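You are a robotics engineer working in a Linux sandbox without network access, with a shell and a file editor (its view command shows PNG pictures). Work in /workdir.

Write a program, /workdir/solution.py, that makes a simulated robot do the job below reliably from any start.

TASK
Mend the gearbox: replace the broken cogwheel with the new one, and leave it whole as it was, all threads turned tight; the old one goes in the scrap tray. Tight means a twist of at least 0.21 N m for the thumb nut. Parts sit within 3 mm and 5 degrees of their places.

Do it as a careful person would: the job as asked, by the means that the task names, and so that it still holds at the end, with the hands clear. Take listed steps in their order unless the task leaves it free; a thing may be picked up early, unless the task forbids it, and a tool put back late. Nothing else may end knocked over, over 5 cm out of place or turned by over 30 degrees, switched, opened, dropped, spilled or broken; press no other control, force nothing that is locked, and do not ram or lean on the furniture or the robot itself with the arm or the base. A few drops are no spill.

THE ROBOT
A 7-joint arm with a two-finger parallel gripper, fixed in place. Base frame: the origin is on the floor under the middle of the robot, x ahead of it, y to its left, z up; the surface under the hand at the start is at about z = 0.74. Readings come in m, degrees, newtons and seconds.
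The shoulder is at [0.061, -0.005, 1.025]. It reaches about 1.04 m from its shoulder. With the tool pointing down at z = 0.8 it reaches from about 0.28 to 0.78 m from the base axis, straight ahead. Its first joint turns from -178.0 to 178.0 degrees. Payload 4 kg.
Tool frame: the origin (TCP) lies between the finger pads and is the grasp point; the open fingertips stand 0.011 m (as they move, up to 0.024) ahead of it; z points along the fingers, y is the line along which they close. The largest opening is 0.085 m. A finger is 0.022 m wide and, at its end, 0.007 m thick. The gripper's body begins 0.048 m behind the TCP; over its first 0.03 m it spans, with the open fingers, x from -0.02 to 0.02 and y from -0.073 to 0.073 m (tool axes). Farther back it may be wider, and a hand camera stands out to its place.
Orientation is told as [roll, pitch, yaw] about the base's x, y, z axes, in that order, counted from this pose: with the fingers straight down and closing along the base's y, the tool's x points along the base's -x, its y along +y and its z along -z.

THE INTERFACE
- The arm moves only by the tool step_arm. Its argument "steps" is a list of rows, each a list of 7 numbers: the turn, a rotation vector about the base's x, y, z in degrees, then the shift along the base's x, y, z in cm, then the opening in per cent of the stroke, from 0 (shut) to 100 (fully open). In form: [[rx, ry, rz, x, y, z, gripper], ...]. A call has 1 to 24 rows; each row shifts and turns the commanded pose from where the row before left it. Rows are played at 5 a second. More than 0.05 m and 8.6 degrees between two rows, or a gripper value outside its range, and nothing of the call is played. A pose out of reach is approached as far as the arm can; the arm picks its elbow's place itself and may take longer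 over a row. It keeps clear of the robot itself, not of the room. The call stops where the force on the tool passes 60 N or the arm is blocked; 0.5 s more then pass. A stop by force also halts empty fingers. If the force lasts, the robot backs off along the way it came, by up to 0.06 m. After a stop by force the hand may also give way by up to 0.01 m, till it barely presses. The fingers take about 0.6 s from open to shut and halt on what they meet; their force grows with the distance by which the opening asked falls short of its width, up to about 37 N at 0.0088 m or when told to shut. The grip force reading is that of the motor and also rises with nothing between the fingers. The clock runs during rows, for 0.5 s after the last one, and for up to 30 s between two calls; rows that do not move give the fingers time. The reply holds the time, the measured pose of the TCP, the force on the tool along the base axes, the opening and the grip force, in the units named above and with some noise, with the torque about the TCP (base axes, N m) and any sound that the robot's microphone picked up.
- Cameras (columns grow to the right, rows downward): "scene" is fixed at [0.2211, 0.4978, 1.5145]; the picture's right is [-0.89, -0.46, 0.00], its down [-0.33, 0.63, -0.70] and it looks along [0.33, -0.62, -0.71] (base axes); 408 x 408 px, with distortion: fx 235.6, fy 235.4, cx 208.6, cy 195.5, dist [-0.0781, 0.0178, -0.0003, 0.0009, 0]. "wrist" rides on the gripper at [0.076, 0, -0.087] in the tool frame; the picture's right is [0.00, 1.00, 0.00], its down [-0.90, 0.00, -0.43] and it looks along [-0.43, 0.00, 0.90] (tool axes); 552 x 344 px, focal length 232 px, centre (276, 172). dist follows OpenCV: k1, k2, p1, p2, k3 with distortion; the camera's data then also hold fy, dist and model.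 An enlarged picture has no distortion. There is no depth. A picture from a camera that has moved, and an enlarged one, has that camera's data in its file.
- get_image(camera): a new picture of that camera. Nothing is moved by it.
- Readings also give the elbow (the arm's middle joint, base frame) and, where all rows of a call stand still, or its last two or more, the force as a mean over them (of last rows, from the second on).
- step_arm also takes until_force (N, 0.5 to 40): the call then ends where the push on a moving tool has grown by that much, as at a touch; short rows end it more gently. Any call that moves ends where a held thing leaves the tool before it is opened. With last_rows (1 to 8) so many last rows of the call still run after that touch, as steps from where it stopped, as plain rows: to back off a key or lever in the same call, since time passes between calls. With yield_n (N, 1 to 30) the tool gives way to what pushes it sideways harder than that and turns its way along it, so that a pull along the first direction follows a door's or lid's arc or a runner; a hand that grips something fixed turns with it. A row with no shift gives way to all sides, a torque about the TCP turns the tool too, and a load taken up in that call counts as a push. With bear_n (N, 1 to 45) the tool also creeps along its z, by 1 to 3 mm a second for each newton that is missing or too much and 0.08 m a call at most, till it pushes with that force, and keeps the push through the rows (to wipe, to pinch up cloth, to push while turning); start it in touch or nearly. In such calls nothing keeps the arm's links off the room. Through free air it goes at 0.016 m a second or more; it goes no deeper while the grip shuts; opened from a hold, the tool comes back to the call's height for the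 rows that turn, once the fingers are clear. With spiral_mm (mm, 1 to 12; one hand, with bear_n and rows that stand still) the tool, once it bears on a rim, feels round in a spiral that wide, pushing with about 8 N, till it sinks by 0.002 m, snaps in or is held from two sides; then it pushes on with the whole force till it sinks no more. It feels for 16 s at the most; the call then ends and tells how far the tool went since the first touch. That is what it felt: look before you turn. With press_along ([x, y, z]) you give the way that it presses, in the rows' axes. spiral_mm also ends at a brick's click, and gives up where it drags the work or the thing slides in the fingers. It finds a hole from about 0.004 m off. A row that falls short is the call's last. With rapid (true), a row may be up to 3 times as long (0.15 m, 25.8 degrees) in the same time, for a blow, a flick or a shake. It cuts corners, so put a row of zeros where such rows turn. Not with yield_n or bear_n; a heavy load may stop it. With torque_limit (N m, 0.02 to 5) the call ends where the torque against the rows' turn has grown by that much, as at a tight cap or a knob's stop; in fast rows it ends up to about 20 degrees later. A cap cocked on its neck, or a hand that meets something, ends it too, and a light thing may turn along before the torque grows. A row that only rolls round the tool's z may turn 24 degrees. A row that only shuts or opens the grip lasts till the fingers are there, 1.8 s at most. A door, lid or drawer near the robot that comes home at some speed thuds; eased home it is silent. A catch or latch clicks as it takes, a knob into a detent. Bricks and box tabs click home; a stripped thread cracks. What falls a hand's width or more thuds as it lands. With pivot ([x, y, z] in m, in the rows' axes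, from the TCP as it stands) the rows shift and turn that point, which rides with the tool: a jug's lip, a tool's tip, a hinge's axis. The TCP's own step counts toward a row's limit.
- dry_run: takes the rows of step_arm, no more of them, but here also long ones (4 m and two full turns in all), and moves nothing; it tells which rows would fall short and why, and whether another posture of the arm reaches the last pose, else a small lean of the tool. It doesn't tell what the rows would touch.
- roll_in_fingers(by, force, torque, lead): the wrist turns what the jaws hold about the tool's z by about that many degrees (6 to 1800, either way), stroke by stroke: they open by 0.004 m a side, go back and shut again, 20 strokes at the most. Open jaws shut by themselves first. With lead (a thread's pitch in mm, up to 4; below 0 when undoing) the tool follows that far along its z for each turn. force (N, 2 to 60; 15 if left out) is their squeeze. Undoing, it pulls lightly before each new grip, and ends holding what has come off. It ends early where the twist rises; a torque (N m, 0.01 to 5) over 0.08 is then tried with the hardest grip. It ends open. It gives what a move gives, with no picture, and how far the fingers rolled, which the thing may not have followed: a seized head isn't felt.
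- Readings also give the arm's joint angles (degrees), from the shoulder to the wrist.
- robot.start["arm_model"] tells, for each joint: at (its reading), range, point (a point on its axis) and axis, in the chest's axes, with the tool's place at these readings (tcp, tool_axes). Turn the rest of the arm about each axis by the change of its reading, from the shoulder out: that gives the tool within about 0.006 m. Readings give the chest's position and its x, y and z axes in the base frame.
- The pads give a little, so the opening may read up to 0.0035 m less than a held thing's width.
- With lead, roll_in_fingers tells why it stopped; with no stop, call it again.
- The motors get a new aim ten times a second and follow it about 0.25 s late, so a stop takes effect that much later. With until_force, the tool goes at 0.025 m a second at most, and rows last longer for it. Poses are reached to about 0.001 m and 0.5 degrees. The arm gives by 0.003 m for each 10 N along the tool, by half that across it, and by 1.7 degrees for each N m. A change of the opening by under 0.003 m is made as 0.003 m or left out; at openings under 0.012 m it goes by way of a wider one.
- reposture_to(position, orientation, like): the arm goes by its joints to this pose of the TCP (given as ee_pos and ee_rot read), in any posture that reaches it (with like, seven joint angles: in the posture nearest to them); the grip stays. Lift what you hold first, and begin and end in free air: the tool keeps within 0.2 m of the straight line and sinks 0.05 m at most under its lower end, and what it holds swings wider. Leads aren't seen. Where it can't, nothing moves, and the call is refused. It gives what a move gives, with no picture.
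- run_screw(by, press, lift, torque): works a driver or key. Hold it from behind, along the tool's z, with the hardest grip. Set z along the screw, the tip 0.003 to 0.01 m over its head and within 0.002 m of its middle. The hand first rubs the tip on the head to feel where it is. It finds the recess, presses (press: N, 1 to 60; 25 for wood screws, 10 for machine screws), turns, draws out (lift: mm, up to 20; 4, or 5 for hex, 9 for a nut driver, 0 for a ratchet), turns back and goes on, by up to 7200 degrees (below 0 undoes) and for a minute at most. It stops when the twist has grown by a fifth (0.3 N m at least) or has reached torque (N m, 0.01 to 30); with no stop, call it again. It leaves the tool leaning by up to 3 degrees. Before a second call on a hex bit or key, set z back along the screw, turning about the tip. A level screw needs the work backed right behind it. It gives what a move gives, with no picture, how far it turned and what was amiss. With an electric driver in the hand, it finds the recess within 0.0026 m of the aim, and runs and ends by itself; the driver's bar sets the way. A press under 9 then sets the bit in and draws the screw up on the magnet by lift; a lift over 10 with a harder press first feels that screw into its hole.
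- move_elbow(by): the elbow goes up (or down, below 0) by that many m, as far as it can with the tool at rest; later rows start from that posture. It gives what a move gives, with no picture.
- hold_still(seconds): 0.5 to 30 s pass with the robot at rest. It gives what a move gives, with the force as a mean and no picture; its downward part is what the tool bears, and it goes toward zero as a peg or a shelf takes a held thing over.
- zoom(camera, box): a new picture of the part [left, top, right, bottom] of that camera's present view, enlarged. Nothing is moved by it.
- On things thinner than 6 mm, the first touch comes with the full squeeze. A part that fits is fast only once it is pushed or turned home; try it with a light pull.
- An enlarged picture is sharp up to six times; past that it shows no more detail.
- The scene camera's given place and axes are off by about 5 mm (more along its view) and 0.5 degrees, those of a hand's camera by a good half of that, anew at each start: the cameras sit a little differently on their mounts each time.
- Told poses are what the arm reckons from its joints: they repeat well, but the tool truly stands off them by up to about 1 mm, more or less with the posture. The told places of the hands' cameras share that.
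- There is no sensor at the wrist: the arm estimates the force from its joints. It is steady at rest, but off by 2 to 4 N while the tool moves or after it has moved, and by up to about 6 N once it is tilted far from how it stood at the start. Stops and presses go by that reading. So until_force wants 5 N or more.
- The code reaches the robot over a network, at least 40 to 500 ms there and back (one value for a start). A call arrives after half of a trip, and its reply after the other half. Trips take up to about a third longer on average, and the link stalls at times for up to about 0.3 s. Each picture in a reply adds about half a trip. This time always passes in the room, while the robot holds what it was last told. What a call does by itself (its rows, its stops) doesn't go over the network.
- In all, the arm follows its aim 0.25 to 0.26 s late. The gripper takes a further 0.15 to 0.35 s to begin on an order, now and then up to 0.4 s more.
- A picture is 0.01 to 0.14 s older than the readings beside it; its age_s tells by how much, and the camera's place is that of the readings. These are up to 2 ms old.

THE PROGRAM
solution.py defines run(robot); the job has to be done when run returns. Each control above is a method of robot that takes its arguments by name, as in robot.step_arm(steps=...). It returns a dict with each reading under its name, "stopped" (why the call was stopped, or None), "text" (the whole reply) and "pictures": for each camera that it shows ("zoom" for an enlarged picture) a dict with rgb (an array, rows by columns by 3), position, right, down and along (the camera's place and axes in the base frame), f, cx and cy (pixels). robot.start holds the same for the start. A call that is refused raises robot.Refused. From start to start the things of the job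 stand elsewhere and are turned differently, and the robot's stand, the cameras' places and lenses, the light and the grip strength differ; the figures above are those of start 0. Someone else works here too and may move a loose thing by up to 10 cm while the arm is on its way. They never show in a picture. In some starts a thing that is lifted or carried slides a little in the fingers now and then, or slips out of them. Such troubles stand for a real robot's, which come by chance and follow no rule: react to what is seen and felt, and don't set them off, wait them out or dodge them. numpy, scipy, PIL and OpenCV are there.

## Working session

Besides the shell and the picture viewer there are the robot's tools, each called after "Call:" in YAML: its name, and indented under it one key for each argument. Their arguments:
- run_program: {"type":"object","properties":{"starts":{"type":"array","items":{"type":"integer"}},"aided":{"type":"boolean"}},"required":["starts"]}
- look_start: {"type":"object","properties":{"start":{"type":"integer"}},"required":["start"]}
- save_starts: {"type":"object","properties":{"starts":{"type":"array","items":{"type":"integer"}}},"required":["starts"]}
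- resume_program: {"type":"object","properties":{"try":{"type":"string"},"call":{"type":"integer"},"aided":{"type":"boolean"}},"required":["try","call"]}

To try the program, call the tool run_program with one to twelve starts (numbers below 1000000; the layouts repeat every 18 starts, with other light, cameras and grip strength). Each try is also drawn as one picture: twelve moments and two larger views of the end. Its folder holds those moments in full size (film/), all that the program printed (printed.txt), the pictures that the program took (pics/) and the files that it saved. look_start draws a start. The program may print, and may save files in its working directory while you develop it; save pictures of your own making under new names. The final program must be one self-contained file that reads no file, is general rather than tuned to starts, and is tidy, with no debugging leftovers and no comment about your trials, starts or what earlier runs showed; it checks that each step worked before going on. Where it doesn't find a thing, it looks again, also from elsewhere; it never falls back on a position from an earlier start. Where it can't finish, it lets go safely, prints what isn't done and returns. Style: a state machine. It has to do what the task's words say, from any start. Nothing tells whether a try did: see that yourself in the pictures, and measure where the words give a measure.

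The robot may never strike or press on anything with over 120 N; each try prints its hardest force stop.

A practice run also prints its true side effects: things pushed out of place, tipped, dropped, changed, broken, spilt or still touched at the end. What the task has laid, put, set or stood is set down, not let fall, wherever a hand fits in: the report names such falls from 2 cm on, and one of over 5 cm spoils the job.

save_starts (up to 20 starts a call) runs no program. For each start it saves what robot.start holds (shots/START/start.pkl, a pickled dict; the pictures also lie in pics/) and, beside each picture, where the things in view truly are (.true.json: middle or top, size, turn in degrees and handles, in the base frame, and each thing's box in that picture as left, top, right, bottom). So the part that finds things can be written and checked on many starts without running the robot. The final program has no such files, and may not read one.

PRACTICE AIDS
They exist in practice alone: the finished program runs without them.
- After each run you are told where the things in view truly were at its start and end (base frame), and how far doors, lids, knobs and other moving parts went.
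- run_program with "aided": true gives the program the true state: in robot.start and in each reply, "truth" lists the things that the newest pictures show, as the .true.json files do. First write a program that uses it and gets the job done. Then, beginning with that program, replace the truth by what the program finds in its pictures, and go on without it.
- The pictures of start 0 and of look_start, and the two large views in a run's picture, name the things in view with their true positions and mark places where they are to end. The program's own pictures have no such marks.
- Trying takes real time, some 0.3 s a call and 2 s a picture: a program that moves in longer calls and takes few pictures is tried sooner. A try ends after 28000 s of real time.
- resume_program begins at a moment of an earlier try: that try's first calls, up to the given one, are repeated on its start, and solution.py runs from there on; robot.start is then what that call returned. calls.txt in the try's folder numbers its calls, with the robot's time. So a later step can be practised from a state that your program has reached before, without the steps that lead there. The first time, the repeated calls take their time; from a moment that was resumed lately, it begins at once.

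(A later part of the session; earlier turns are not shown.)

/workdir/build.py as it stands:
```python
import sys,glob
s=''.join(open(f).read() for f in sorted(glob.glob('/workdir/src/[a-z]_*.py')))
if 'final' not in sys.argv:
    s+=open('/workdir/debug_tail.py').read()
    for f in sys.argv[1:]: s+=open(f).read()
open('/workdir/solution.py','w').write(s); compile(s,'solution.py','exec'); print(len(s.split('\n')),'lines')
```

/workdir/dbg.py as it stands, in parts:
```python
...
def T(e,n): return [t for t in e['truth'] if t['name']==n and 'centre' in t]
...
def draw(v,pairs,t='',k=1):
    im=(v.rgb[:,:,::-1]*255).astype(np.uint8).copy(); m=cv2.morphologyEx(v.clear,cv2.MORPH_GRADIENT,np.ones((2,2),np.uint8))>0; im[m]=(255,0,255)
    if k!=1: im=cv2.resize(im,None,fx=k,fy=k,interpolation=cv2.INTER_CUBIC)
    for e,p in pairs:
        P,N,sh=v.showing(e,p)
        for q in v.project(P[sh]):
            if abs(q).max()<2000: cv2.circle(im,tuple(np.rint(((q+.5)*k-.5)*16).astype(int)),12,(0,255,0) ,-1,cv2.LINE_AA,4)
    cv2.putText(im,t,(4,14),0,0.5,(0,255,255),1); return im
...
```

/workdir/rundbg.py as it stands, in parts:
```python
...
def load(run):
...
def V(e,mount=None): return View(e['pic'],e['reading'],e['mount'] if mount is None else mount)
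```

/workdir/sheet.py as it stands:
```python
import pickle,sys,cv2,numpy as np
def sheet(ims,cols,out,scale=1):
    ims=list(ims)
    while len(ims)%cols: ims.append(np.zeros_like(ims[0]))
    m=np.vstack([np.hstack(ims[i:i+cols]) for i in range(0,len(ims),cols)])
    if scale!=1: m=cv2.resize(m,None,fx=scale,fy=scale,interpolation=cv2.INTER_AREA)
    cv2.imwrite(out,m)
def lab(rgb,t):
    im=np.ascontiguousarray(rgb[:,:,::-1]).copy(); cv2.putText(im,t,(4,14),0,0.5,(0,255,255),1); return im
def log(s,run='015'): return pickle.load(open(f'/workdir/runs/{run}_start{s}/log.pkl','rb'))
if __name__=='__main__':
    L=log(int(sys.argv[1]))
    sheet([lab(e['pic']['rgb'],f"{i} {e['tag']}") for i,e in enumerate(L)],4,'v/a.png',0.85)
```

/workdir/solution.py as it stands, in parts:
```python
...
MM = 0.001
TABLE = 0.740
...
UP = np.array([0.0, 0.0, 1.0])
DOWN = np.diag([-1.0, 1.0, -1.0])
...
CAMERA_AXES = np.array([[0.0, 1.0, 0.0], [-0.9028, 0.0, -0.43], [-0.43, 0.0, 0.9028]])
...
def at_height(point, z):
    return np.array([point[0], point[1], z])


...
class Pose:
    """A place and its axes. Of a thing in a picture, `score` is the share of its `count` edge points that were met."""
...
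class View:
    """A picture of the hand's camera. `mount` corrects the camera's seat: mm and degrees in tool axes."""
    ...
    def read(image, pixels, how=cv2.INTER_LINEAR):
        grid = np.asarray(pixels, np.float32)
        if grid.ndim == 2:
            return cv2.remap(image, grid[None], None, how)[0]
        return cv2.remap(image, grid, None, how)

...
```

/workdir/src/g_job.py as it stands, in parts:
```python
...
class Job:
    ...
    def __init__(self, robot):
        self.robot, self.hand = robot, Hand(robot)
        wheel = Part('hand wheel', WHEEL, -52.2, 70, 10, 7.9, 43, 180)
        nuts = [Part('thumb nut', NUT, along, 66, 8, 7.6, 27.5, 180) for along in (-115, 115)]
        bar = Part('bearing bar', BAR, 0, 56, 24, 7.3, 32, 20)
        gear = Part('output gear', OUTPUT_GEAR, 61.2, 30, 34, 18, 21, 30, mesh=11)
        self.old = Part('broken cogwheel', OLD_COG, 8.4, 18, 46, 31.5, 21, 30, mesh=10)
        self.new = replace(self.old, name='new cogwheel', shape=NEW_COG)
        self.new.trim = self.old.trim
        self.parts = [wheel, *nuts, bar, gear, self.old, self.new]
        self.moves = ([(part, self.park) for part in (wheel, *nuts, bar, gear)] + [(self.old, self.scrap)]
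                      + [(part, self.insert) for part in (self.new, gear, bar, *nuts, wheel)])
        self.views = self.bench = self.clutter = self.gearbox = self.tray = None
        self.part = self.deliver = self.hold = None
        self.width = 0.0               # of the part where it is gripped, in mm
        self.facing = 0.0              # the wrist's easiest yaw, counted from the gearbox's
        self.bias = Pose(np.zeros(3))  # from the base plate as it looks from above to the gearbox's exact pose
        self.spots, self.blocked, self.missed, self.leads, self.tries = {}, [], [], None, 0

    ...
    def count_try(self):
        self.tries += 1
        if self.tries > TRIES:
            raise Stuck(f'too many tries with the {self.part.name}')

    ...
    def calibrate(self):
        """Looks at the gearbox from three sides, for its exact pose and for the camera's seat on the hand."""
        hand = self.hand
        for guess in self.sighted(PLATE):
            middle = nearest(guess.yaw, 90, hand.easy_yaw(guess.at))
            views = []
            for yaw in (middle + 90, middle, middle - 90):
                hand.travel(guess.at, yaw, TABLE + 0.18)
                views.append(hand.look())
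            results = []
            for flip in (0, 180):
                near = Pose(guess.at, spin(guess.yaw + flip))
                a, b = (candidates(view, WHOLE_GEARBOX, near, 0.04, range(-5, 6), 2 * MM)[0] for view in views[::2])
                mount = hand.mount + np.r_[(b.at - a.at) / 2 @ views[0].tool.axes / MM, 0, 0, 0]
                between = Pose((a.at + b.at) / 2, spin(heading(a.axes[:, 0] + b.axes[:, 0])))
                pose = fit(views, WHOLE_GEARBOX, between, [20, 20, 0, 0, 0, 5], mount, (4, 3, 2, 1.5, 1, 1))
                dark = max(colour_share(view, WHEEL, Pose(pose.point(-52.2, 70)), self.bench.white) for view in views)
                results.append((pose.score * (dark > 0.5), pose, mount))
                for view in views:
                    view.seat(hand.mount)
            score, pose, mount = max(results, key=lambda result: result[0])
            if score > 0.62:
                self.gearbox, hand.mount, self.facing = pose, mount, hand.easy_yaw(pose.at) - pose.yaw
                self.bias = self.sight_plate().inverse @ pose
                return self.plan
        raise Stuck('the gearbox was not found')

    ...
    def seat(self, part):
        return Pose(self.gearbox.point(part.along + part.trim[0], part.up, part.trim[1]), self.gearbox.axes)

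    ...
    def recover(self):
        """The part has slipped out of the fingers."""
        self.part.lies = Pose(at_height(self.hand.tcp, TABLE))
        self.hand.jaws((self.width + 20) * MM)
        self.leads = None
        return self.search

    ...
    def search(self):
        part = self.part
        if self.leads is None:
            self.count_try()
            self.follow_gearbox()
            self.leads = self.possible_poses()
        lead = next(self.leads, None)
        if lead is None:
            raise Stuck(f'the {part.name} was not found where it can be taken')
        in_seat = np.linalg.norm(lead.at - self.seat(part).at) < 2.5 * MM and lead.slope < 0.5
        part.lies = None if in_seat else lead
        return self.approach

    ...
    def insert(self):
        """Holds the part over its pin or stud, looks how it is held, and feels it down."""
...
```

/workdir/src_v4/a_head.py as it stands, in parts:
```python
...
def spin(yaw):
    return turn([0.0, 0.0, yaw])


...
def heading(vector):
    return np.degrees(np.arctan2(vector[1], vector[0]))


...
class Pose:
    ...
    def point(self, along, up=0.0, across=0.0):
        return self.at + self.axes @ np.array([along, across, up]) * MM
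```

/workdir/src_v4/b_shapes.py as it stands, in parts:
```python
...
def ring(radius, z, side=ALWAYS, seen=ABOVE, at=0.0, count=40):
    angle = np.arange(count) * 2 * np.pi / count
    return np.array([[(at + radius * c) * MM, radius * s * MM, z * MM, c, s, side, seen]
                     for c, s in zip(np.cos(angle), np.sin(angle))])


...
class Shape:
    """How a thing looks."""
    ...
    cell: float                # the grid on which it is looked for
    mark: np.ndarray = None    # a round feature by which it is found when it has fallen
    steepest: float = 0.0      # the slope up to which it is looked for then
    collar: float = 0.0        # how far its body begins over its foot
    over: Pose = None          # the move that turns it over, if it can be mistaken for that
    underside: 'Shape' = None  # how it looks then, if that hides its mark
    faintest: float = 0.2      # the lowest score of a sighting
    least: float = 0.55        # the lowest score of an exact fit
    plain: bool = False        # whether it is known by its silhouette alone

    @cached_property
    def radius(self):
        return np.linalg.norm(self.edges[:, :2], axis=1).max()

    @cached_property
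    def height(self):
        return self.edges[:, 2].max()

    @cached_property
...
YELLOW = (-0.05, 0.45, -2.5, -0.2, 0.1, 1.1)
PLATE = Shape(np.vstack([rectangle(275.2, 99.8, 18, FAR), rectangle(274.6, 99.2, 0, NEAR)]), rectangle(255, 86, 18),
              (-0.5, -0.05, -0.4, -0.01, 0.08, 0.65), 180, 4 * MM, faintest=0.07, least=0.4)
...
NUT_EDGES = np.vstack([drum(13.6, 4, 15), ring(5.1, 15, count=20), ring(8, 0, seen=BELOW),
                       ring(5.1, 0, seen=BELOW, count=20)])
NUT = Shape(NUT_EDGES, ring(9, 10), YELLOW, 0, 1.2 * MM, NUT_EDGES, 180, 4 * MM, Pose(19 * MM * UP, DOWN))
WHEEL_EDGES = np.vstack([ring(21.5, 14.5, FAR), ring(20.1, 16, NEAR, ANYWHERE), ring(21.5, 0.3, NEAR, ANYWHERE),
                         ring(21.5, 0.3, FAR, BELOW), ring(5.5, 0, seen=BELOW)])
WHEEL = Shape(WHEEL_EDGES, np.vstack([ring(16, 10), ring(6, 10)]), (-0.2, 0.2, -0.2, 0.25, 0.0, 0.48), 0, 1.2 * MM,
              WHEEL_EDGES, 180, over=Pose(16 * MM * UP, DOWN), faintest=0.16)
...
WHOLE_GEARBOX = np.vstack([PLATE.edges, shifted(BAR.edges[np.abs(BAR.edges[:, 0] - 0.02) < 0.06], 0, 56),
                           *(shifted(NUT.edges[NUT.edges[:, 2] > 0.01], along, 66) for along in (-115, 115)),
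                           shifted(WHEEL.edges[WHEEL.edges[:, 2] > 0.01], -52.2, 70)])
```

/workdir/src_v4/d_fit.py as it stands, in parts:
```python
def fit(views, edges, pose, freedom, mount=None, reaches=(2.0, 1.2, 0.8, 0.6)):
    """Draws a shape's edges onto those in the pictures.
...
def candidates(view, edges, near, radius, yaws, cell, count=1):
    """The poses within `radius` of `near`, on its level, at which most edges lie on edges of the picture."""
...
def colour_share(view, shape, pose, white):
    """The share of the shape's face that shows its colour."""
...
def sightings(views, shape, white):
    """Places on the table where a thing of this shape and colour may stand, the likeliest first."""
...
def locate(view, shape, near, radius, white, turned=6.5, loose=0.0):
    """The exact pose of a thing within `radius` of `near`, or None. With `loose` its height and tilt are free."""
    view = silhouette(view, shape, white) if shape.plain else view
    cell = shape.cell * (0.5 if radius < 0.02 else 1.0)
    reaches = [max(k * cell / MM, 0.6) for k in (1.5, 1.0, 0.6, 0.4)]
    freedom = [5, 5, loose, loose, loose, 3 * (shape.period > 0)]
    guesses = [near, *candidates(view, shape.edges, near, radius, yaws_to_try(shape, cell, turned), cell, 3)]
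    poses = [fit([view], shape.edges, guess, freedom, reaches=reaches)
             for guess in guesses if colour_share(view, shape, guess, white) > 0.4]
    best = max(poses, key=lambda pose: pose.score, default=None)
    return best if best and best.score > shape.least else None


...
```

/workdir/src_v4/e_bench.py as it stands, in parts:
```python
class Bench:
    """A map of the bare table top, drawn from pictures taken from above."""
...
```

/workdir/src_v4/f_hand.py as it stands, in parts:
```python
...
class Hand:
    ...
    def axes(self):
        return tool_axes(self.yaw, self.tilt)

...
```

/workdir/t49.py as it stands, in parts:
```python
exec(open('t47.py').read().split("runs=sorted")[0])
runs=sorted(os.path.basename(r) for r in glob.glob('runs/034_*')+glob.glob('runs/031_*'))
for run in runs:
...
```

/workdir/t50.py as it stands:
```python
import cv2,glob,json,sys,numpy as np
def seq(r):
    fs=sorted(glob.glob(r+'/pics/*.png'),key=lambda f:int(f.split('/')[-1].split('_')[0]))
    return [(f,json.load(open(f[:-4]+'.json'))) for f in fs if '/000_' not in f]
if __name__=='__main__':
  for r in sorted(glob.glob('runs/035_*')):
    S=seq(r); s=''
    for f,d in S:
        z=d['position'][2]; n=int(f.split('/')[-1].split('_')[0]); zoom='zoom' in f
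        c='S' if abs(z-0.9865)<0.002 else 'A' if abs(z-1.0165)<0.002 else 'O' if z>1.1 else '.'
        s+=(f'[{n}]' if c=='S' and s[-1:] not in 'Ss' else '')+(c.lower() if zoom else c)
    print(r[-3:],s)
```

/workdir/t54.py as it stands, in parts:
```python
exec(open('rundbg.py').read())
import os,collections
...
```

```bash
cd /workdir && cp solution.py solution_035.py && python3 - <<'E'
def sub(p,old,new):
    s=open(p).read(); assert s.count(old)==1,(p,old); open(p,'w').write(s.replace(old,new))
sub('src/b_shapes.py',"""    plain: bool = False        # whether it is known by its silhouette alone
""","""    plain: bool = False        # whether it is known by its silhouette alone
    shiny: bool = False        # whether glare can wash out its colour
""")
sub('src/b_shapes.py',"""NUT = Shape(NUT_EDGES, ring(9, 10), YELLOW, 0, 1.2 * MM, NUT_EDGES, 180, 4 * MM, Pose(19 * MM * UP, DOWN))
""","""NUT = Shape(NUT_EDGES, ring(9, 10), YELLOW, 0, 1.2 * MM, NUT_EDGES, 180, 4 * MM, Pose(19 * MM * UP, DOWN),
            least=0.65, shiny=True)
""")
sub('src/d_fit.py',"for guess in guesses if colour_share(view, shape, guess, white) > 0.4]","for guess in guesses if shape.shiny or colour_share(view, shape, guess, white) > 0.4]")
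sub('src/g_job.py',"""        hand = self.hand
        self.missed.append(""","""        hand = self.hand
        print(f'The grip on the {self.part.name} was no good.')
        self.missed.append(""")
sub('src/g_job.py','''        """The part has slipped out of the fingers."""
''','''        print(f'The {self.part.name} has slipped out of the fingers.')
''')
sub('src/g_job.py',"""        if self.leads is None:
            self.count_try()
""","""        if self.leads is None:
            print(f'Looking for the {part.name}.')
            self.count_try()
""")
E
cat > t55.py <<'E'
exec(open('rundbg.py').read())
import os
# the glaring nut of try 201
f='runs/035_start201/pics/490_wrist'; d=json.load(open(f+'.json')); d['rgb']=cv2.imread(f+'.png')[:,:,::-1].copy()
Rc=np.array([d['right'],d['down'],d['along']]); Rt=Rc.T@CAMERA_AXES
rd=dict(ee_rot=Rotation.from_matrix(Rt@DOWN).as_euler('xyz',degrees=True),width=0.0475); v=View(d,rd,np.zeros(6))
ray=np.array([(276-d['cx'])/d['f'],(172-d['cy'])/d['f'],1])@Rc; near=Pose(at_height(v.eye+ray*(0.749-v.eye[2])/ray[2],TABLE)); white=np.array([221,218,205])/255
for name,sh in (('before',replace(NUT,shiny=False,least=0.55)),('now',NUT)):
    p=locate(v,sh,near,0.018,white); print(name,p and round(p.score,2))
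# false hits: where no nut is
worst=[]
for r in sorted(glob.glob('runs/034_*'))[:6]:
    run=os.path.basename(r)
    for e in load(run).values():
        if e['kind']!='zoom' or e['part'] in('thumb nut',None) or e['state']=='search': continue
        v=V(e); d=e['pic']; ray=np.array([(276-d['cx'])/d['f'],(172-d['cy'])/d['f'],1])@v.axes
        for z in (TABLE,TABLE+0.066):
            near=Pose(at_height(v.eye+ray*(z+0.009-v.eye[2])/ray[2],z)); p=locate(v,replace(NUT,least=0),near,0.018,e['white'])
            worst.append((round(p.score,2) if p else 0,run,e['n'],e['part'],z))
print(len(worst),sorted(worst,reverse=True)[:6])
E
python3 t55.py
```

```text
Traceback (most recent call last):
  File "/workdir/t55.py", line 4, in <module>
    f='runs/035_start201/pics/490_wrist'; d=json.load(open(f+'.json')); d['rgb']=cv2.imread(f+'.png')[:,:,::-1].copy()
                                                      ~~~~^^^^^^^^^^^
FileNotFoundError: [Errno 2] No such file or directory: 'runs/035_start201/pics/490_wrist.json'
```

```bash
cd /workdir && ls runs/035_start201/pics | grep ^490; sed -i "s#f='runs/035_start201/pics/490_wrist'#f=glob.glob('runs/035_start201/pics/490_*.png')[0][:-4]#" t55.py && python3 t55.py
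```

```text
490_zoom.json
490_zoom.png
before None
now 0.93
248 [(0.64, '034_start135', 508, 'hand wheel', 0.806), (0.61, '034_start133', 313, 'new cogwheel', 0.74), (0.61, '034_start132', 49, 'hand wheel', 0.806), (0.59, '034_start133', 517, 'hand wheel', 0.806), (0.59, '034_start132', 496, 'hand wheel', 0.806), (0.58, '034_start137', 47, 'hand wheel', 0.806)]
```

```bash
cd /workdir && sed -i 's/least=0.65, shiny=True/least=0.7, shiny=True/' src/b_shapes.py && python3 build.py final && awk 'length>120' solution.py; diff solution_035.py solution.py
```

```text
1622 lines
181a182
>     shiny: bool = False        # whether glare can wash out its colour
228c229,230
< NUT = Shape(NUT_EDGES, ring(9, 10), YELLOW, 0, 1.2 * MM, NUT_EDGES, 180, 4 * MM, Pose(19 * MM * UP, DOWN))
---
> NUT = Shape(NUT_EDGES, ring(9, 10), YELLOW, 0, 1.2 * MM, NUT_EDGES, 180, 4 * MM, Pose(19 * MM * UP, DOWN),
>             least=0.7, shiny=True)
489c491
<              for guess in guesses if colour_share(view, shape, guess, white) > 0.4]
---
>              for guess in guesses if shape.shiny or colour_share(view, shape, guess, white) > 0.4]
1189a1192
>         print(f'The grip on the {self.part.name} was no good.')
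1256c1259
<         """The part has slipped out of the fingers."""
---
>         print(f'The {self.part.name} has slipped out of the fingers.')
1307a1311
>             print(f'Looking for the {part.name}.')
```

Call:
run_program:
  starts: [212,213,214,215,216,217,218,219,220,221,222,223]
  aided: false

```text
start 212: the program ran to its end; ended at 1002 s after 550 calls; force stops 0; side effects: none; picture: runs/036_start212/film.png
truly, at the start (base frame, m): gearbox base middle [0.721, 0.099, 0.777], turned -82.0 degrees; pinion gear middle [0.714, 0.151, 0.789], turned -82.0 degrees; cogwheel middle [0.521, 0.328, 0.758], turned -36.0 degrees; output gear middle [0.73, 0.039, 0.782], turned -82.0 degrees; bearing bar middle [0.721, 0.099, 0.801], turned -82.0 degrees; thumb nut middle [0.704, 0.213, 0.813], turned -82.0 degrees; hand wheel middle [0.714, 0.151, 0.818], turned -82.0 degrees; broken cogwheel middle [0.722, 0.091, 0.777], turned -82.0 degrees; scrap tray top [0.611, -0.151, 0.744], turned -179.0 degrees
truly, at the end (base frame, m): gearbox base middle [0.721, 0.099, 0.777], turned -82.0 degrees; pinion gear middle [0.713, 0.151, 0.789], turned -82.0 degrees; cogwheel middle [0.722, 0.091, 0.777], turned -37.0 degrees; output gear middle [0.73, 0.039, 0.782], turned -78.0 degrees; bearing bar middle [0.721, 0.1, 0.801], turned -82.0 degrees; thumb nut middle [0.738, -0.015, 0.813], turned 171.0 degrees; hand wheel middle [0.713, 0.151, 0.818], turned -82.0 degrees; broken cogwheel middle [0.612, -0.151, 0.762], turned 165.0 degrees; scrap tray top [0.611, -0.151, 0.744], turned -179.0 degrees; scrap tray middle [0.611, -0.151, 0.755], turned -179.0 degrees; leaflet middle [0.928, 0.03, 0.873], turned -88.0 degrees
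A thumb nut is turned tight, to 0.3 N m.
A thumb nut is turned tight, to 0.3 N m.
The gearbox is mended.

start 213: the program ran to its end; ended at 88 s after 54 calls; force stops 0; side effects: none; picture: runs/036_start213/film.png
truly, at the start (base frame, m): gearbox base middle [0.613, -0.006, 0.777], turned -18.0 degrees; pinion gear middle [0.563, 0.01, 0.789], turned -18.0 degrees; cogwheel middle [0.524, 0.307, 0.758], turned 124.0 degrees; output gear middle [0.671, -0.025, 0.782], turned -18.0 degrees; bearing bar middle [0.613, -0.006, 0.801], turned -18.0 degrees; thumb nut middle [0.503, 0.029, 0.813], turned -18.0 degrees; thumb nut middle [0.722, -0.042, 0.813], turned -18.0 degrees; hand wheel middle [0.563, 0.01, 0.818], turned -18.0 degrees; broken cogwheel middle [0.621, -0.009, 0.777], turned -18.0 degrees; scrap tray top [0.708, -0.27, 0.744], turned -90.0 degrees
truly, at the end (base frame, m): gearbox base middle [0.613, -0.006, 0.777], turned -18.0 degrees; pinion gear middle [0.563, 0.01, 0.789], turned -18.0 degrees; cogwheel middle [0.524, 0.307, 0.758], turned 124.0 degrees; output gear middle [0.671, -0.025, 0.782], turned -18.0 degrees; bearing bar middle [0.613, -0.006, 0.801], turned -18.0 degrees; thumb nut middle [0.503, 0.029, 0.813], turned -18.0 degrees; thumb nut middle [0.722, -0.042, 0.813], turned -18.0 degrees; hand wheel middle [0.563, 0.01, 0.818], turned -18.0 degrees; broken cogwheel middle [0.621, -0.009, 0.777], turned -18.0 degrees; scrap tray top [0.708, -0.27, 0.744], turned -90.0 degrees; scrap tray middle [0.708, -0.27, 0.755], turned -90.0 degrees; leaflet middle [0.939, -0.029, 0.873], turned -90.0 degrees
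Not finished: the gearbox was not found.
Not done: park the hand wheel.
Not done: park the thumb nut.
Not done: park the thumb nut.
Not done: park the bearing bar.
Not done: park the output gear.
Not done: scrap the broken cogwheel.
Not done: insert the new cogwheel.
Not done: insert the output gear.
Not done: insert the bearing bar.
Not done: insert the thumb nut.
Not done: insert the thumb nut.
Not done: insert the hand wheel.

start 214: the program ran to its end; ended at 1001 s after 558 calls; force stops 0; side effects: none; picture: runs/036_start214/film.png
truly, at the start (base frame, m): gearbox base middle [0.628, 0.121, 0.777], turned -98.0 degrees; pinion gear middle [0.635, 0.173, 0.789], turned -98.0 degrees; cogwheel middle [0.593, 0.391, 0.758], turned 139.0 degrees; output gear middle [0.619, 0.061, 0.782], turned -98.0 degrees; bearing bar middle [0.628, 0.121, 0.801], turned -98.0 degrees; thumb nut middle [0.644, 0.235, 0.813], turned -98.0 degrees; thumb nut middle [0.611, 0.007, 0.813], turned -98.0 degrees; hand wheel middle [0.635, 0.173, 0.818], turned -98.0 degrees; broken cogwheel middle [0.627, 0.113, 0.777], turned -98.0 degrees; scrap tray top [0.658, -0.17, 0.744], turned -90.0 degrees; yellow plug middle [0.515, -0.33, 0.747], turned -90.0 degrees; red plug middle [0.514, -0.38, 0.747], turned -90.0 degrees; scrap tray middle [0.658, -0.17, 0.755], turned -90.0 degrees
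truly, at the end (base frame, m): gearbox base middle [0.628, 0.121, 0.777], turned -98.0 degrees; pinion gear middle [0.635, 0.173, 0.789], turned -98.0 degrees; cogwheel middle [0.626, 0.113, 0.777], turned 137.0 degrees; output gear middle [0.619, 0.061, 0.782], turned -99.0 degrees; bearing bar middle [0.628, 0.122, 0.801], turned -98.0 degrees; thumb nut middle [0.644, 0.235, 0.813], turned -26.0 degrees; thumb nut middle [0.611, 0.007, 0.813], turned -178.0 degrees; hand wheel middle [0.635, 0.173, 0.818], turned -99.0 degrees; broken cogwheel middle [0.659, -0.17, 0.762], turned 164.0 degrees; scrap tray top [0.658, -0.17, 0.744], turned -90.0 degrees; scrap tray middle [0.658, -0.17, 0.755], turned -90.0 degrees; leaflet middle [0.843, 0.124, 0.873], turned -91.0 degrees
Looking for the output gear.
A thumb nut is turned tight, to 0.3 N m.
A thumb nut is turned tight, to 0.3 N m.
The gearbox is mended.

start 215: the program ran to its end; ended at 1240 s after 584 calls; force stops 0; side effects: none; picture: runs/036_start215/film.png
truly, at the start (base frame, m): gearbox base middle [0.684, 0.028, 0.777], turned -75.0 degrees; pinion gear middle [0.67, 0.078, 0.789], turned -75.0 degrees; cogwheel middle [0.652, 0.314, 0.758], turned 14.0 degrees; output gear middle [0.699, -0.032, 0.782], turned -75.0 degrees; bearing bar middle [0.684, 0.028, 0.801], turned -75.0 degrees; thumb nut middle [0.654, 0.139, 0.813], turned -75.0 degrees; hand wheel middle [0.67, 0.078, 0.818], turned -75.0 degrees; broken cogwheel middle [0.686, 0.02, 0.777], turned -75.0 degrees; scrap tray top [0.808, -0.22, 0.744], turned -90.0 degrees
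truly, at the end (base frame, m): gearbox base middle [0.684, 0.028, 0.777], turned -75.0 degrees; pinion gear middle [0.67, 0.078, 0.789], turned -75.0 degrees; cogwheel middle [0.686, 0.019, 0.777], turned 14.0 degrees; output gear middle [0.699, -0.031, 0.782], turned -68.0 degrees; bearing bar middle [0.683, 0.028, 0.801], turned -75.0 degrees; thumb nut middle [0.654, 0.139, 0.813], turned -71.0 degrees; thumb nut middle [0.713, -0.083, 0.813], turned -121.0 degrees; hand wheel middle [0.67, 0.078, 0.818], turned -75.0 degrees; broken cogwheel middle [0.807, -0.218, 0.762], turned -16.0 degrees; scrap tray top [0.808, -0.22, 0.744], turned -90.0 degrees
Looking for the thumb nut.
A thumb nut is turned tight, to 0.3 N m.
A thumb nut is turned tight, to 0.3 N m.
The gearbox is mended.

start 216: the program ran to its end; ended at 938 s after 534 calls; force stops 0; side effects: none; picture: runs/036_start216/film.png
truly, at the start (base frame, m): gearbox base middle [0.534, 0.016, 0.777], turned -110.0 degrees; pinion gear middle [0.552, 0.065, 0.789], turned -110.0 degrees; cogwheel middle [0.624, 0.259, 0.758], turned 69.0 degrees; output gear middle [0.513, -0.041, 0.782], turned -110.0 degrees; bearing bar middle [0.534, 0.016, 0.801], turned -110.0 degrees; thumb nut middle [0.574, 0.124, 0.813], turned -110.0 degrees; thumb nut middle [0.495, -0.092, 0.813], turned -110.0 degrees; hand wheel middle [0.552, 0.065, 0.818], turned -110.0 degrees; broken cogwheel middle [0.532, 0.008, 0.777], turned -110.0 degrees; scrap tray top [0.658, -0.22, 0.744], turned -90.0 degrees; scrap tray middle [0.658, -0.22, 0.755], turned -90.0 degrees; yellow plug middle [0.515, -0.38, 0.747], turned -90.0 degrees
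truly, at the end (base frame, m): gearbox base middle [0.535, 0.016, 0.777], turned -110.0 degrees; pinion gear middle [0.552, 0.065, 0.789], turned -109.0 degrees; cogwheel middle [0.532, 0.009, 0.777], turned 69.0 degrees; output gear middle [0.514, -0.041, 0.782], turned -110.0 degrees; bearing bar middle [0.534, 0.016, 0.801], turned -110.0 degrees; thumb nut middle [0.574, 0.124, 0.813], turned -33.0 degrees; thumb nut middle [0.495, -0.092, 0.813], turned -113.0 degrees; hand wheel middle [0.552, 0.065, 0.818], turned -110.0 degrees; broken cogwheel middle [0.658, -0.221, 0.762], turned 160.0 degrees; scrap tray top [0.658, -0.22, 0.744], turned -90.0 degrees; leaflet middle [0.872, 0.037, 0.873], turned -82.0 degrees; scrap tray middle [0.658, -0.22, 0.755], turned -90.0 degrees
A thumb nut is turned tight, to 0.3 N m.
A thumb nut is turned tight, to 0.3 N m.
The gearbox is mended.

start 217: the program ran to its end; ended at 921 s after 533 calls; force stops 0; side effects: none; picture: runs/036_start217/film.png
truly, at the start (base frame, m): gearbox base middle [0.628, 0.011, 0.777], turned -75.0 degrees; pinion gear middle [0.614, 0.061, 0.789], turned -75.0 degrees; cogwheel middle [0.538, 0.36, 0.758], turned 121.0 degrees; output gear middle [0.644, -0.048, 0.782], turned -75.0 degrees; bearing bar middle [0.628, 0.011, 0.801], turned -75.0 degrees; thumb nut middle [0.597, 0.122, 0.813], turned -75.0 degrees; thumb nut middle [0.659, -0.1, 0.813], turned -75.0 degrees; hand wheel middle [0.614, 0.061, 0.818], turned -75.0 degrees; broken cogwheel middle [0.63, 0.003, 0.777], turned -75.0 degrees; scrap tray top [0.708, -0.27, 0.744], turned -90.0 degrees
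truly, at the end (base frame, m): gearbox base middle [0.628, 0.011, 0.777], turned -75.0 degrees; pinion gear middle [0.614, 0.061, 0.789], turned -74.0 degrees; cogwheel middle [0.63, 0.003, 0.777], turned 128.0 degrees; output gear middle [0.644, -0.049, 0.782], turned -75.0 degrees; bearing bar middle [0.628, 0.01, 0.801], turned -75.0 degrees; thumb nut middle [0.597, 0.122, 0.813], turned -70.0 degrees; thumb nut middle [0.658, -0.1, 0.813], turned -149.0 degrees; hand wheel middle [0.614, 0.061, 0.818], turned -75.0 degrees; broken cogwheel middle [0.709, -0.27, 0.762], turned -22.0 degrees; scrap tray top [0.708, -0.27, 0.744], turned -90.0 degrees; scrap tray middle [0.708, -0.27, 0.755], turned -90.0 degrees
A thumb nut is turned tight, to 0.3 N m.
A thumb nut is turned tight, to 0.3 N m.
The gearbox is mended.

start 218: the program ran to its end; ended at 1148 s after 631 calls; force stops 0; side effects: none; picture: runs/036_start218/film.png
truly, at the start (base frame, m): gearbox base middle [0.678, -0.037, 0.777], turned -85.0 degrees; pinion gear middle [0.674, 0.014, 0.789], turned -85.0 degrees; cogwheel middle [0.59, 0.225, 0.758], turned 108.0 degrees; output gear middle [0.684, -0.098, 0.782], turned -85.0 degrees; bearing bar middle [0.678, -0.037, 0.801], turned -85.0 degrees; thumb nut middle [0.668, 0.077, 0.813], turned -85.0 degrees; thumb nut middle [0.688, -0.152, 0.813], turned -85.0 degrees; hand wheel middle [0.674, 0.014, 0.818], turned -85.0 degrees; broken cogwheel middle [0.679, -0.046, 0.777], turned -85.0 degrees; scrap tray top [0.758, -0.32, 0.744], turned -90.0 degrees
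truly, at the end (base frame, m): gearbox base middle [0.679, -0.038, 0.777], turned -85.0 degrees; pinion gear middle [0.674, 0.014, 0.789], turned -69.0 degrees; cogwheel middle [0.679, -0.046, 0.777], turned 98.0 degrees; output gear middle [0.684, -0.099, 0.782], turned -86.0 degrees; bearing bar middle [0.679, -0.038, 0.801], turned -85.0 degrees; thumb nut middle [0.669, 0.077, 0.813], turned -72.0 degrees; thumb nut middle [0.688, -0.152, 0.813], turned -149.0 degrees; hand wheel middle [0.674, 0.014, 0.818], turned -85.0 degrees; broken cogwheel middle [0.757, -0.32, 0.762], turned -25.0 degrees; scrap tray top [0.758, -0.32, 0.744], turned -90.0 degrees
The thumb nut has slipped out of the fingers.
Looking for the thumb nut.
A thumb nut is turned tight, to 0.3 N m.
A thumb nut is turned tight, to 0.3 N m.
The gearbox is mended.

start 219: the program ran to its end; ended at 909 s after 539 calls; force stops 0; side effects: none; picture: runs/036_start219/film.png
truly, at the start (base frame, m): gearbox base middle [0.704, 0.166, 0.777], turned -107.0 degrees; pinion gear middle [0.72, 0.216, 0.789], turned -107.0 degrees; cogwheel middle [0.531, 0.411, 0.758], turned 87.0 degrees; output gear middle [0.686, 0.107, 0.782], turned -107.0 degrees; bearing bar middle [0.704, 0.166, 0.801], turned -107.0 degrees; thumb nut middle [0.738, 0.276, 0.813], turned -107.0 degrees; thumb nut middle [0.67, 0.056, 0.813], turned -107.0 degrees; hand wheel middle [0.72, 0.216, 0.818], turned -107.0 degrees; broken cogwheel middle [0.702, 0.158, 0.777], turned -107.0 degrees; scrap tray top [0.708, -0.17, 0.744], turned -90.0 degrees
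truly, at the end (base frame, m): gearbox base middle [0.704, 0.166, 0.777], turned -107.0 degrees; pinion gear middle [0.72, 0.215, 0.789], turned -116.0 degrees; cogwheel middle [0.702, 0.158, 0.777], turned 89.0 degrees; output gear middle [0.686, 0.108, 0.782], turned -104.0 degrees; bearing bar middle [0.704, 0.166, 0.801], turned -108.0 degrees; thumb nut middle [0.739, 0.276, 0.813], turned -155.0 degrees; thumb nut middle [0.67, 0.056, 0.813], turned -85.0 degrees; hand wheel middle [0.72, 0.215, 0.818], turned -108.0 degrees; broken cogwheel middle [0.71, -0.17, 0.762], turned 165.0 degrees; scrap tray top [0.708, -0.17, 0.744], turned -90.0 degrees; scrap tray middle [0.708, -0.17, 0.755], turned -90.0 degrees; yellow plug middle [0.565, -0.33, 0.747], turned -90.0 degrees
A thumb nut is turned tight, to 0.3 N m.
A thumb nut is turned tight, to 0.3 N m.
The gearbox is mended.

start 220: the program ran to its end; ended at 1008 s after 580 calls; force stops 0; side effects: none; picture: runs/036_start220/film.png
truly, at the start (base frame, m): gearbox base middle [0.631, -0.059, 0.777], turned -125.0 degrees; pinion gear middle [0.661, -0.016, 0.789], turned -125.0 degrees; cogwheel middle [0.614, 0.322, 0.758], turned -2.0 degrees; output gear middle [0.596, -0.109, 0.782], turned -125.0 degrees; bearing bar middle [0.631, -0.059, 0.801], turned -125.0 degrees; thumb nut middle [0.697, 0.036, 0.813], turned -125.0 degrees; thumb nut middle [0.566, -0.153, 0.813], turned -125.0 degrees; hand wheel middle [0.661, -0.016, 0.818], turned -125.0 degrees; broken cogwheel middle [0.626, -0.066, 0.777], turned -125.0 degrees; scrap tray top [0.758, -0.32, 0.744], turned -90.0 degrees
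truly, at the end (base frame, m): gearbox base middle [0.631, -0.059, 0.777], turned -125.0 degrees; pinion gear middle [0.661, -0.016, 0.789], turned -124.0 degrees; cogwheel middle [0.627, -0.066, 0.777], turned -1.0 degrees; output gear middle [0.596, -0.109, 0.782], turned -123.0 degrees; bearing bar middle [0.631, -0.059, 0.801], turned -125.0 degrees; thumb nut middle [0.697, 0.036, 0.813], turned -42.0 degrees; thumb nut middle [0.566, -0.153, 0.813], turned -159.0 degrees; hand wheel middle [0.661, -0.016, 0.818], turned -124.0 degrees; broken cogwheel middle [0.758, -0.322, 0.762], turned 155.0 degrees; scrap tray top [0.758, -0.32, 0.744], turned -90.0 degrees
Looking for the output gear.
A thumb nut is turned tight, to 0.3 N m.
A thumb nut is turned tight, to 0.3 N m.
The gearbox is mended.

start 221: the program ran to its end; ended at 906 s after 546 calls; force stops 0; side effects: none; picture: runs/036_start221/film.png
truly, at the start (base frame, m): gearbox base middle [0.58, -0.206, 0.777], turned -73.0 degrees; pinion gear middle [0.565, -0.157, 0.789], turned -73.0 degrees; cogwheel middle [0.668, 0.106, 0.758], turned 173.0 degrees; output gear middle [0.598, -0.265, 0.782], turned -73.0 degrees; bearing bar middle [0.58, -0.206, 0.801], turned -73.0 degrees; thumb nut middle [0.546, -0.097, 0.813], turned -73.0 degrees; thumb nut middle [0.614, -0.316, 0.813], turned -73.0 degrees; hand wheel middle [0.565, -0.157, 0.818], turned -73.0 degrees; broken cogwheel middle [0.582, -0.214, 0.777], turned -73.0 degrees; scrap tray top [0.758, -0.32, 0.744], turned -90.0 degrees
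truly, at the end (base frame, m): gearbox base middle [0.58, -0.206, 0.777], turned -73.0 degrees; pinion gear middle [0.564, -0.157, 0.789], turned -72.0 degrees; cogwheel middle [0.583, -0.214, 0.777], turned 175.0 degrees; output gear middle [0.598, -0.265, 0.782], turned -69.0 degrees; bearing bar middle [0.58, -0.206, 0.801], turned -73.0 degrees; thumb nut middle [0.546, -0.097, 0.813], turned -132.0 degrees; thumb nut middle [0.614, -0.316, 0.813], turned -179.0 degrees; hand wheel middle [0.564, -0.157, 0.818], turned -73.0 degrees; broken cogwheel middle [0.758, -0.319, 0.762], turned -24.0 degrees; scrap tray top [0.758, -0.32, 0.744], turned -90.0 degrees; leaflet middle [0.939, 0.062, 0.873], turned -74.0 degrees
A thumb nut is turned tight, to 0.3 N m.
A thumb nut is turned tight, to 0.3 N m.
The gearbox is mended.

start 222: the program ran to its end; ended at 1000 s after 534 calls; force stops 0; side effects: none; picture: runs/036_start222/film.png
truly, at the start (base frame, m): gearbox base middle [0.555, -0.008, 0.777], turned -78.0 degrees; pinion gear middle [0.545, 0.043, 0.789], turned -78.0 degrees; cogwheel middle [0.716, 0.167, 0.758], turned 18.0 degrees; output gear middle [0.568, -0.068, 0.782], turned -78.0 degrees; bearing bar middle [0.555, -0.008, 0.801], turned -78.0 degrees; thumb nut middle [0.532, 0.105, 0.813], turned -78.0 degrees; thumb nut middle [0.578, -0.121, 0.813], turned -78.0 degrees; hand wheel middle [0.545, 0.043, 0.818], turned -78.0 degrees; broken cogwheel middle [0.557, -0.016, 0.777], turned -78.0 degrees; scrap tray top [0.708, -0.27, 0.744], turned -90.0 degrees
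truly, at the end (base frame, m): gearbox base middle [0.555, -0.008, 0.777], turned -78.0 degrees; pinion gear middle [0.544, 0.043, 0.789], turned -77.0 degrees; cogwheel middle [0.557, -0.016, 0.777], turned 22.0 degrees; output gear middle [0.567, -0.068, 0.782], turned -78.0 degrees; bearing bar middle [0.555, -0.008, 0.801], turned -78.0 degrees; thumb nut middle [0.532, 0.105, 0.813], turned -69.0 degrees; thumb nut middle [0.578, -0.121, 0.813], turned -164.0 degrees; hand wheel middle [0.544, 0.043, 0.818], turned -79.0 degrees; broken cogwheel middle [0.709, -0.269, 0.762], turned -23.0 degrees; scrap tray top [0.708, -0.27, 0.744], turned -90.0 degrees; scrap tray middle [0.708, -0.27, 0.755], turned -90.0 degrees
A thumb nut is turned tight, to 0.3 N m.
A thumb nut is turned tight, to 0.3 N m.
The gearbox is mended.

start 223: the program ran to its end; ended at 1088 s after 613 calls; force stops 0; side effects: none; picture: runs/036_start223/film.png
truly, at the start (base frame, m): gearbox base middle [0.582, 0.103, 0.777], turned -130.0 degrees; pinion gear middle [0.616, 0.143, 0.789], turned -130.0 degrees; cogwheel middle [0.623, 0.338, 0.758], turned 66.0 degrees; output gear middle [0.543, 0.056, 0.782], turned -130.0 degrees; bearing bar middle [0.582, 0.103, 0.801], turned -130.0 degrees; thumb nut middle [0.656, 0.191, 0.813], turned -130.0 degrees; thumb nut middle [0.508, 0.015, 0.813], turned -130.0 degrees; hand wheel middle [0.616, 0.143, 0.818], turned -130.0 degrees; broken cogwheel middle [0.577, 0.096, 0.777], turned -130.0 degrees; scrap tray top [0.658, -0.17, 0.744], turned -90.0 degrees; scrap tray middle [0.658, -0.17, 0.755], turned -90.0 degrees; leaflet middle [0.834, 0.155, 0.873], turned -93.0 degrees
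truly, at the end (base frame, m): gearbox base middle [0.583, 0.103, 0.777], turned -130.0 degrees; pinion gear middle [0.616, 0.142, 0.789], turned -131.0 degrees; cogwheel middle [0.578, 0.096, 0.777], turned 74.0 degrees; output gear middle [0.543, 0.056, 0.782], turned -130.0 degrees; bearing bar middle [0.583, 0.103, 0.801], turned -130.0 degrees; thumb nut middle [0.657, 0.191, 0.813], turned -2.0 degrees; thumb nut middle [0.509, 0.015, 0.813], turned -93.0 degrees; hand wheel middle [0.616, 0.142, 0.818], turned -130.0 degrees; broken cogwheel middle [0.659, -0.17, 0.762], turned 164.0 degrees; scrap tray top [0.658, -0.17, 0.744], turned -90.0 degrees; scrap tray middle [0.658, -0.17, 0.755], turned -90.0 degrees; leaflet middle [0.834, 0.155, 0.873], turned -93.0 degrees; yellow plug middle [0.515, -0.33, 0.747], turned -90.0 degrees
The thumb nut has slipped out of the fingers.
Looking for the thumb nut.
A thumb nut is turned tight, to 0.3 N m.
A thumb nut is turned tight, to 0.3 N m.
The gearbox is mended.
```

```bash
cd /workdir && ls runs/036_start213/pics/*.png | xargs -n1 basename | tr '\n' ' '; python3 - <<'E'
import sys; sys.path.insert(0,'/workdir')
from t50 import *
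S=seq('/workdir/runs/036_start213'); ims=[]
for f,d in S:
    im=cv2.resize(cv2.imread(f),(368,229),interpolation=cv2.INTER_AREA); cv2.putText(im,f.split('/')[-1][:3],(4,14),0,0.5,(0,0,255),1); ims.append(im)
while len(ims)%4: ims.append(ims[0]*0)
cv2.imwrite('/workdir/v/a.png',np.vstack([np.hstack(ims[i:i+4]) for i in range(0,len(ims),4)]))
E
grep -h "gearbox \[" runs/0[23][0-9]_*/log.txt | awk '{print $6}' | sort | head -8 | tr '\n' ' '
```

```text
000_scene.png 000_wrist.png 005_wrist.png 009_wrist.png 011_wrist.png 013_wrist.png 017_wrist.png 019_wrist.png 022_wrist.png 028_wrist.png 031_wrist.png 035_wrist.png 039_wrist.png 041_wrist.png 044_wrist.png 047_wrist.png 050_wrist.png 055_wrist.png 058_wrist.png 060_wrist.png 0.71 0.75 0.75 0.75 0.76 0.76 0.76 0.77 
```

View /workdir/v/a.png

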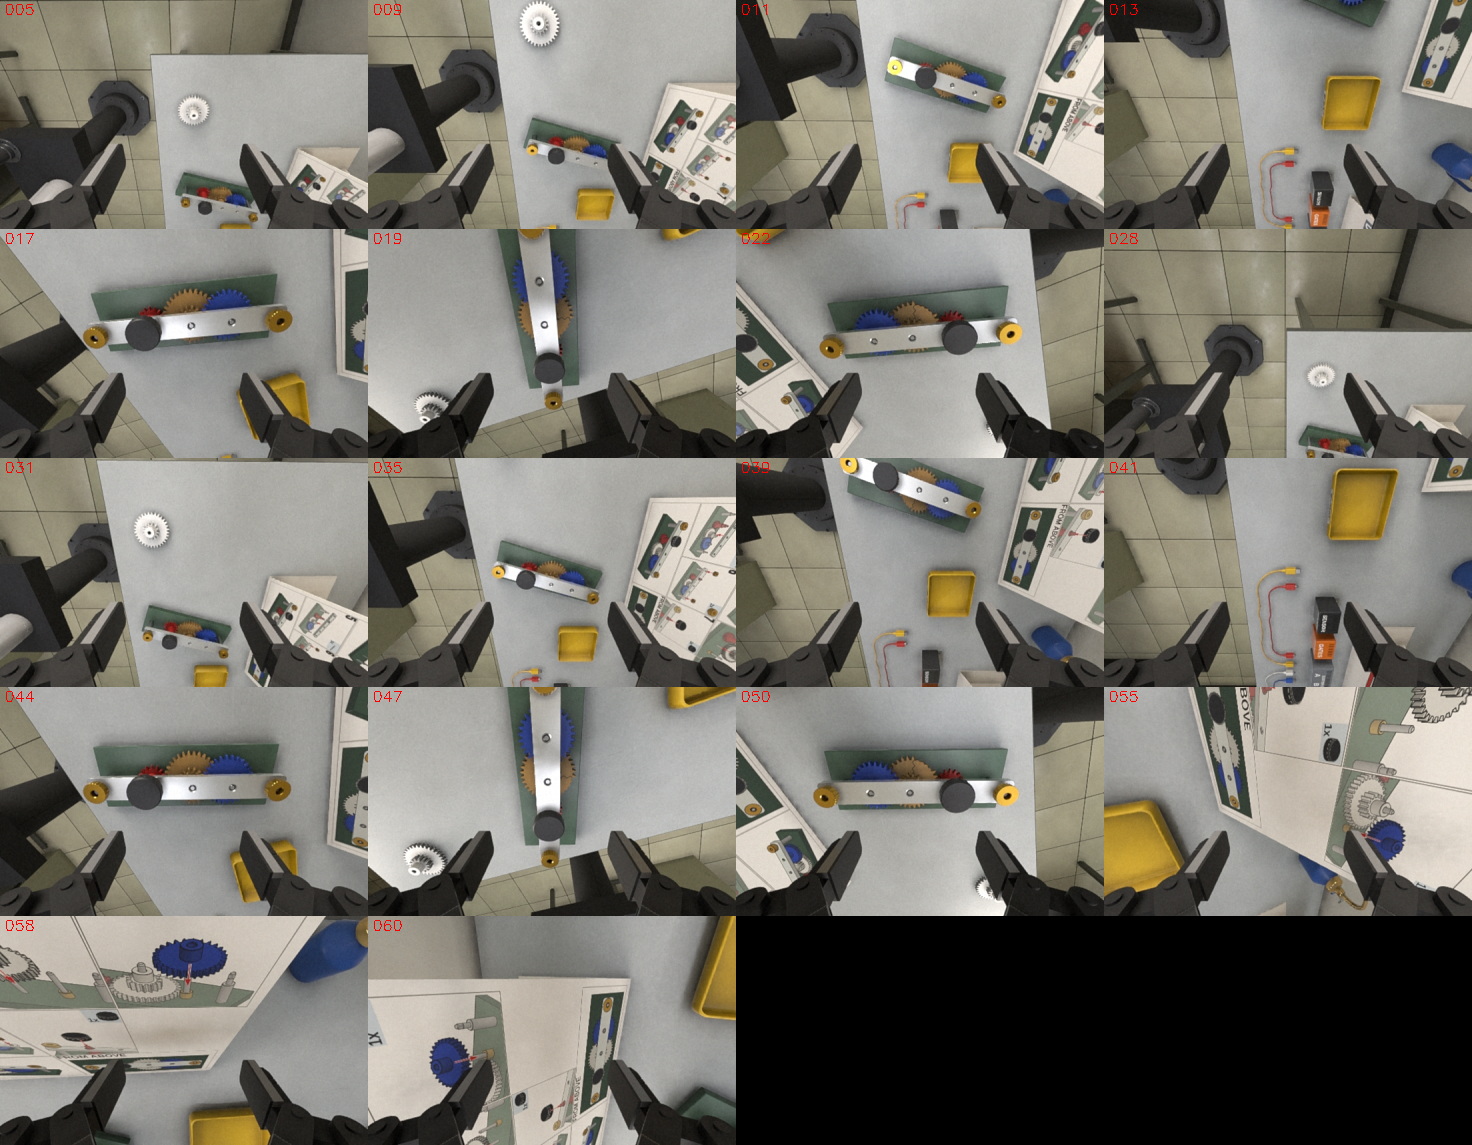

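```bash
cd /workdir && cat > t56.py <<'E'
exec(open('dbg.py').read())
from t50 import seq
def plainview(f,d,width=0.085,mount=np.zeros(6)):
    d=dict(d); d['rgb']=cv2.imread(f)[:,:,::-1].copy()
    Rt=np.array([d['right'],d['down'],d['along']]).T@CAMERA_AXES
    return View(d,dict(ee_rot=Rotation.from_matrix(Rt@DOWN).as_euler('xyz',degrees=True),width=width),mount)
def calib(views,guess,white,verbose=True):
    results=[]
    for flip in (0,180):
        near = Pose(guess.at, spin(guess.yaw + flip))
        a, b = (candidates(view, WHOLE_GEARBOX, near, 0.04, range(-5, 6), 2 * MM)[0] for view in views[::2])
        mount = np.r_[(b.at - a.at) / 2 @ views[0].tool.axes / MM, 0, 0, 0]; m0=mount.copy()
        between = Pose((a.at + b.at) / 2, spin(heading(a.axes[:, 0] + b.axes[:, 0])))
        pose = fit(views, WHOLE_GEARBOX, between, [20, 20, 0, 0, 0, 5], mount, (4, 3, 2, 1.5, 1, 1))
        dark = max(colour_share(view, WHEEL, Pose(pose.point(-52.2, 70)), white) for view in views)
        if verbose: print('  flip',flip,'a',a.at.round(4),round(a.yaw,1),round(a.score,2),'b',b.at.round(4),round(b.yaw,1),round(b.score,2),'m0',m0[:3].round(1),'->',pose.at.round(4),round(pose.yaw,1),'score %.2f dark %.2f'%(pose.score,dark),mount.round(1))
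        results.append((pose.score*(dark>0.5),pose,mount))
        for view in views: view.seat(np.zeros(6))
    return max(results,key=lambda r:r[0])
if __name__=='__main__':
    S=seq('runs/036_start213'); Vs=[plainview(f,d) for f,d in S]
    B=Bench(Vs[:4]); print(B.white)
    ims=[]
    for sv,cv in ((Vs[:4],Vs[4:7]),(Vs[7:12],Vs[12:15])):
        g=sightings(sv,PLATE,B.white); print([(p.at.round(3),round(p.yaw),round(p.score,2)) for p in g])
        s,p,m=calib(cv,g[0],B.white)
        for v in cv: v.seat(m)
        ims.append(np.hstack([draw(v,[(WHOLE_GEARBOX,p)],'',2)[0:600,100:950] for v in cv[::2]]))
    cv2.imwrite('v/a.png',np.vstack(ims))
E
python3 t56.py
```

```text
[0.6828484 0.6813458 0.6652309]
[(array([ 0.608, -0.008,  0.74 ]), 161, np.float32(0.27)), (array([ 0.68 , -0.032,  0.74 ]), 161, np.float32(0.11))]
  flip 0 a [ 0.6049 -0.0052  0.74  ] 162.1 0.27 b [ 0.6112 -0.0053  0.74  ] 162.1 0.27 m0 [ 1.2  2.9 -0. ] -> [ 0.6084 -0.0049  0.74  ] 162.0 score 0.38 dark 0.09 [ 1.1  1.4  0.9 -0.1  0.2 -0. ]
  flip 180 a [ 0.6143 -0.0085  0.74  ] -17.9 0.33 b [ 0.6112 -0.0053  0.74  ] -17.9 0.34 m0 [ 0.8 -2.1  0. ] -> [ 0.6128 -0.0067  0.74  ] -18.1 score 0.35 dark 1.00 [ 0.4 -0.2  1.4  0.5  0.1  0. ]
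[(array([ 0.624, -0.012,  0.74 ]), 163, np.float32(0.17)), (array([ 0.884, -0.176,  0.74 ]), 90, np.float32(0.11))]
  flip 0 a [ 0.6146 -0.0095  0.74  ] 161.4 0.27 b [ 0.61   -0.0039  0.74  ] 161.4 0.28 m0 [ 1.9 -3.1  0. ] -> [ 0.6133 -0.0067  0.74  ] 161.4 score 0.34 dark 0.17 [-0.8 -3.6  0.4 -0.2  0.7  0.1]
  flip 180 a [ 0.6146 -0.0095  0.74  ] -18.6 0.31 b [ 0.6119 -0.0045  0.74  ] -18.6 0.34 m0 [ 1.9 -2.1  0. ] -> [ 0.613  -0.0066  0.74  ] -18.4 score 0.35 dark 1.00 [-0.9 -0.7  0.6  0.3  0.7  0. ]
```

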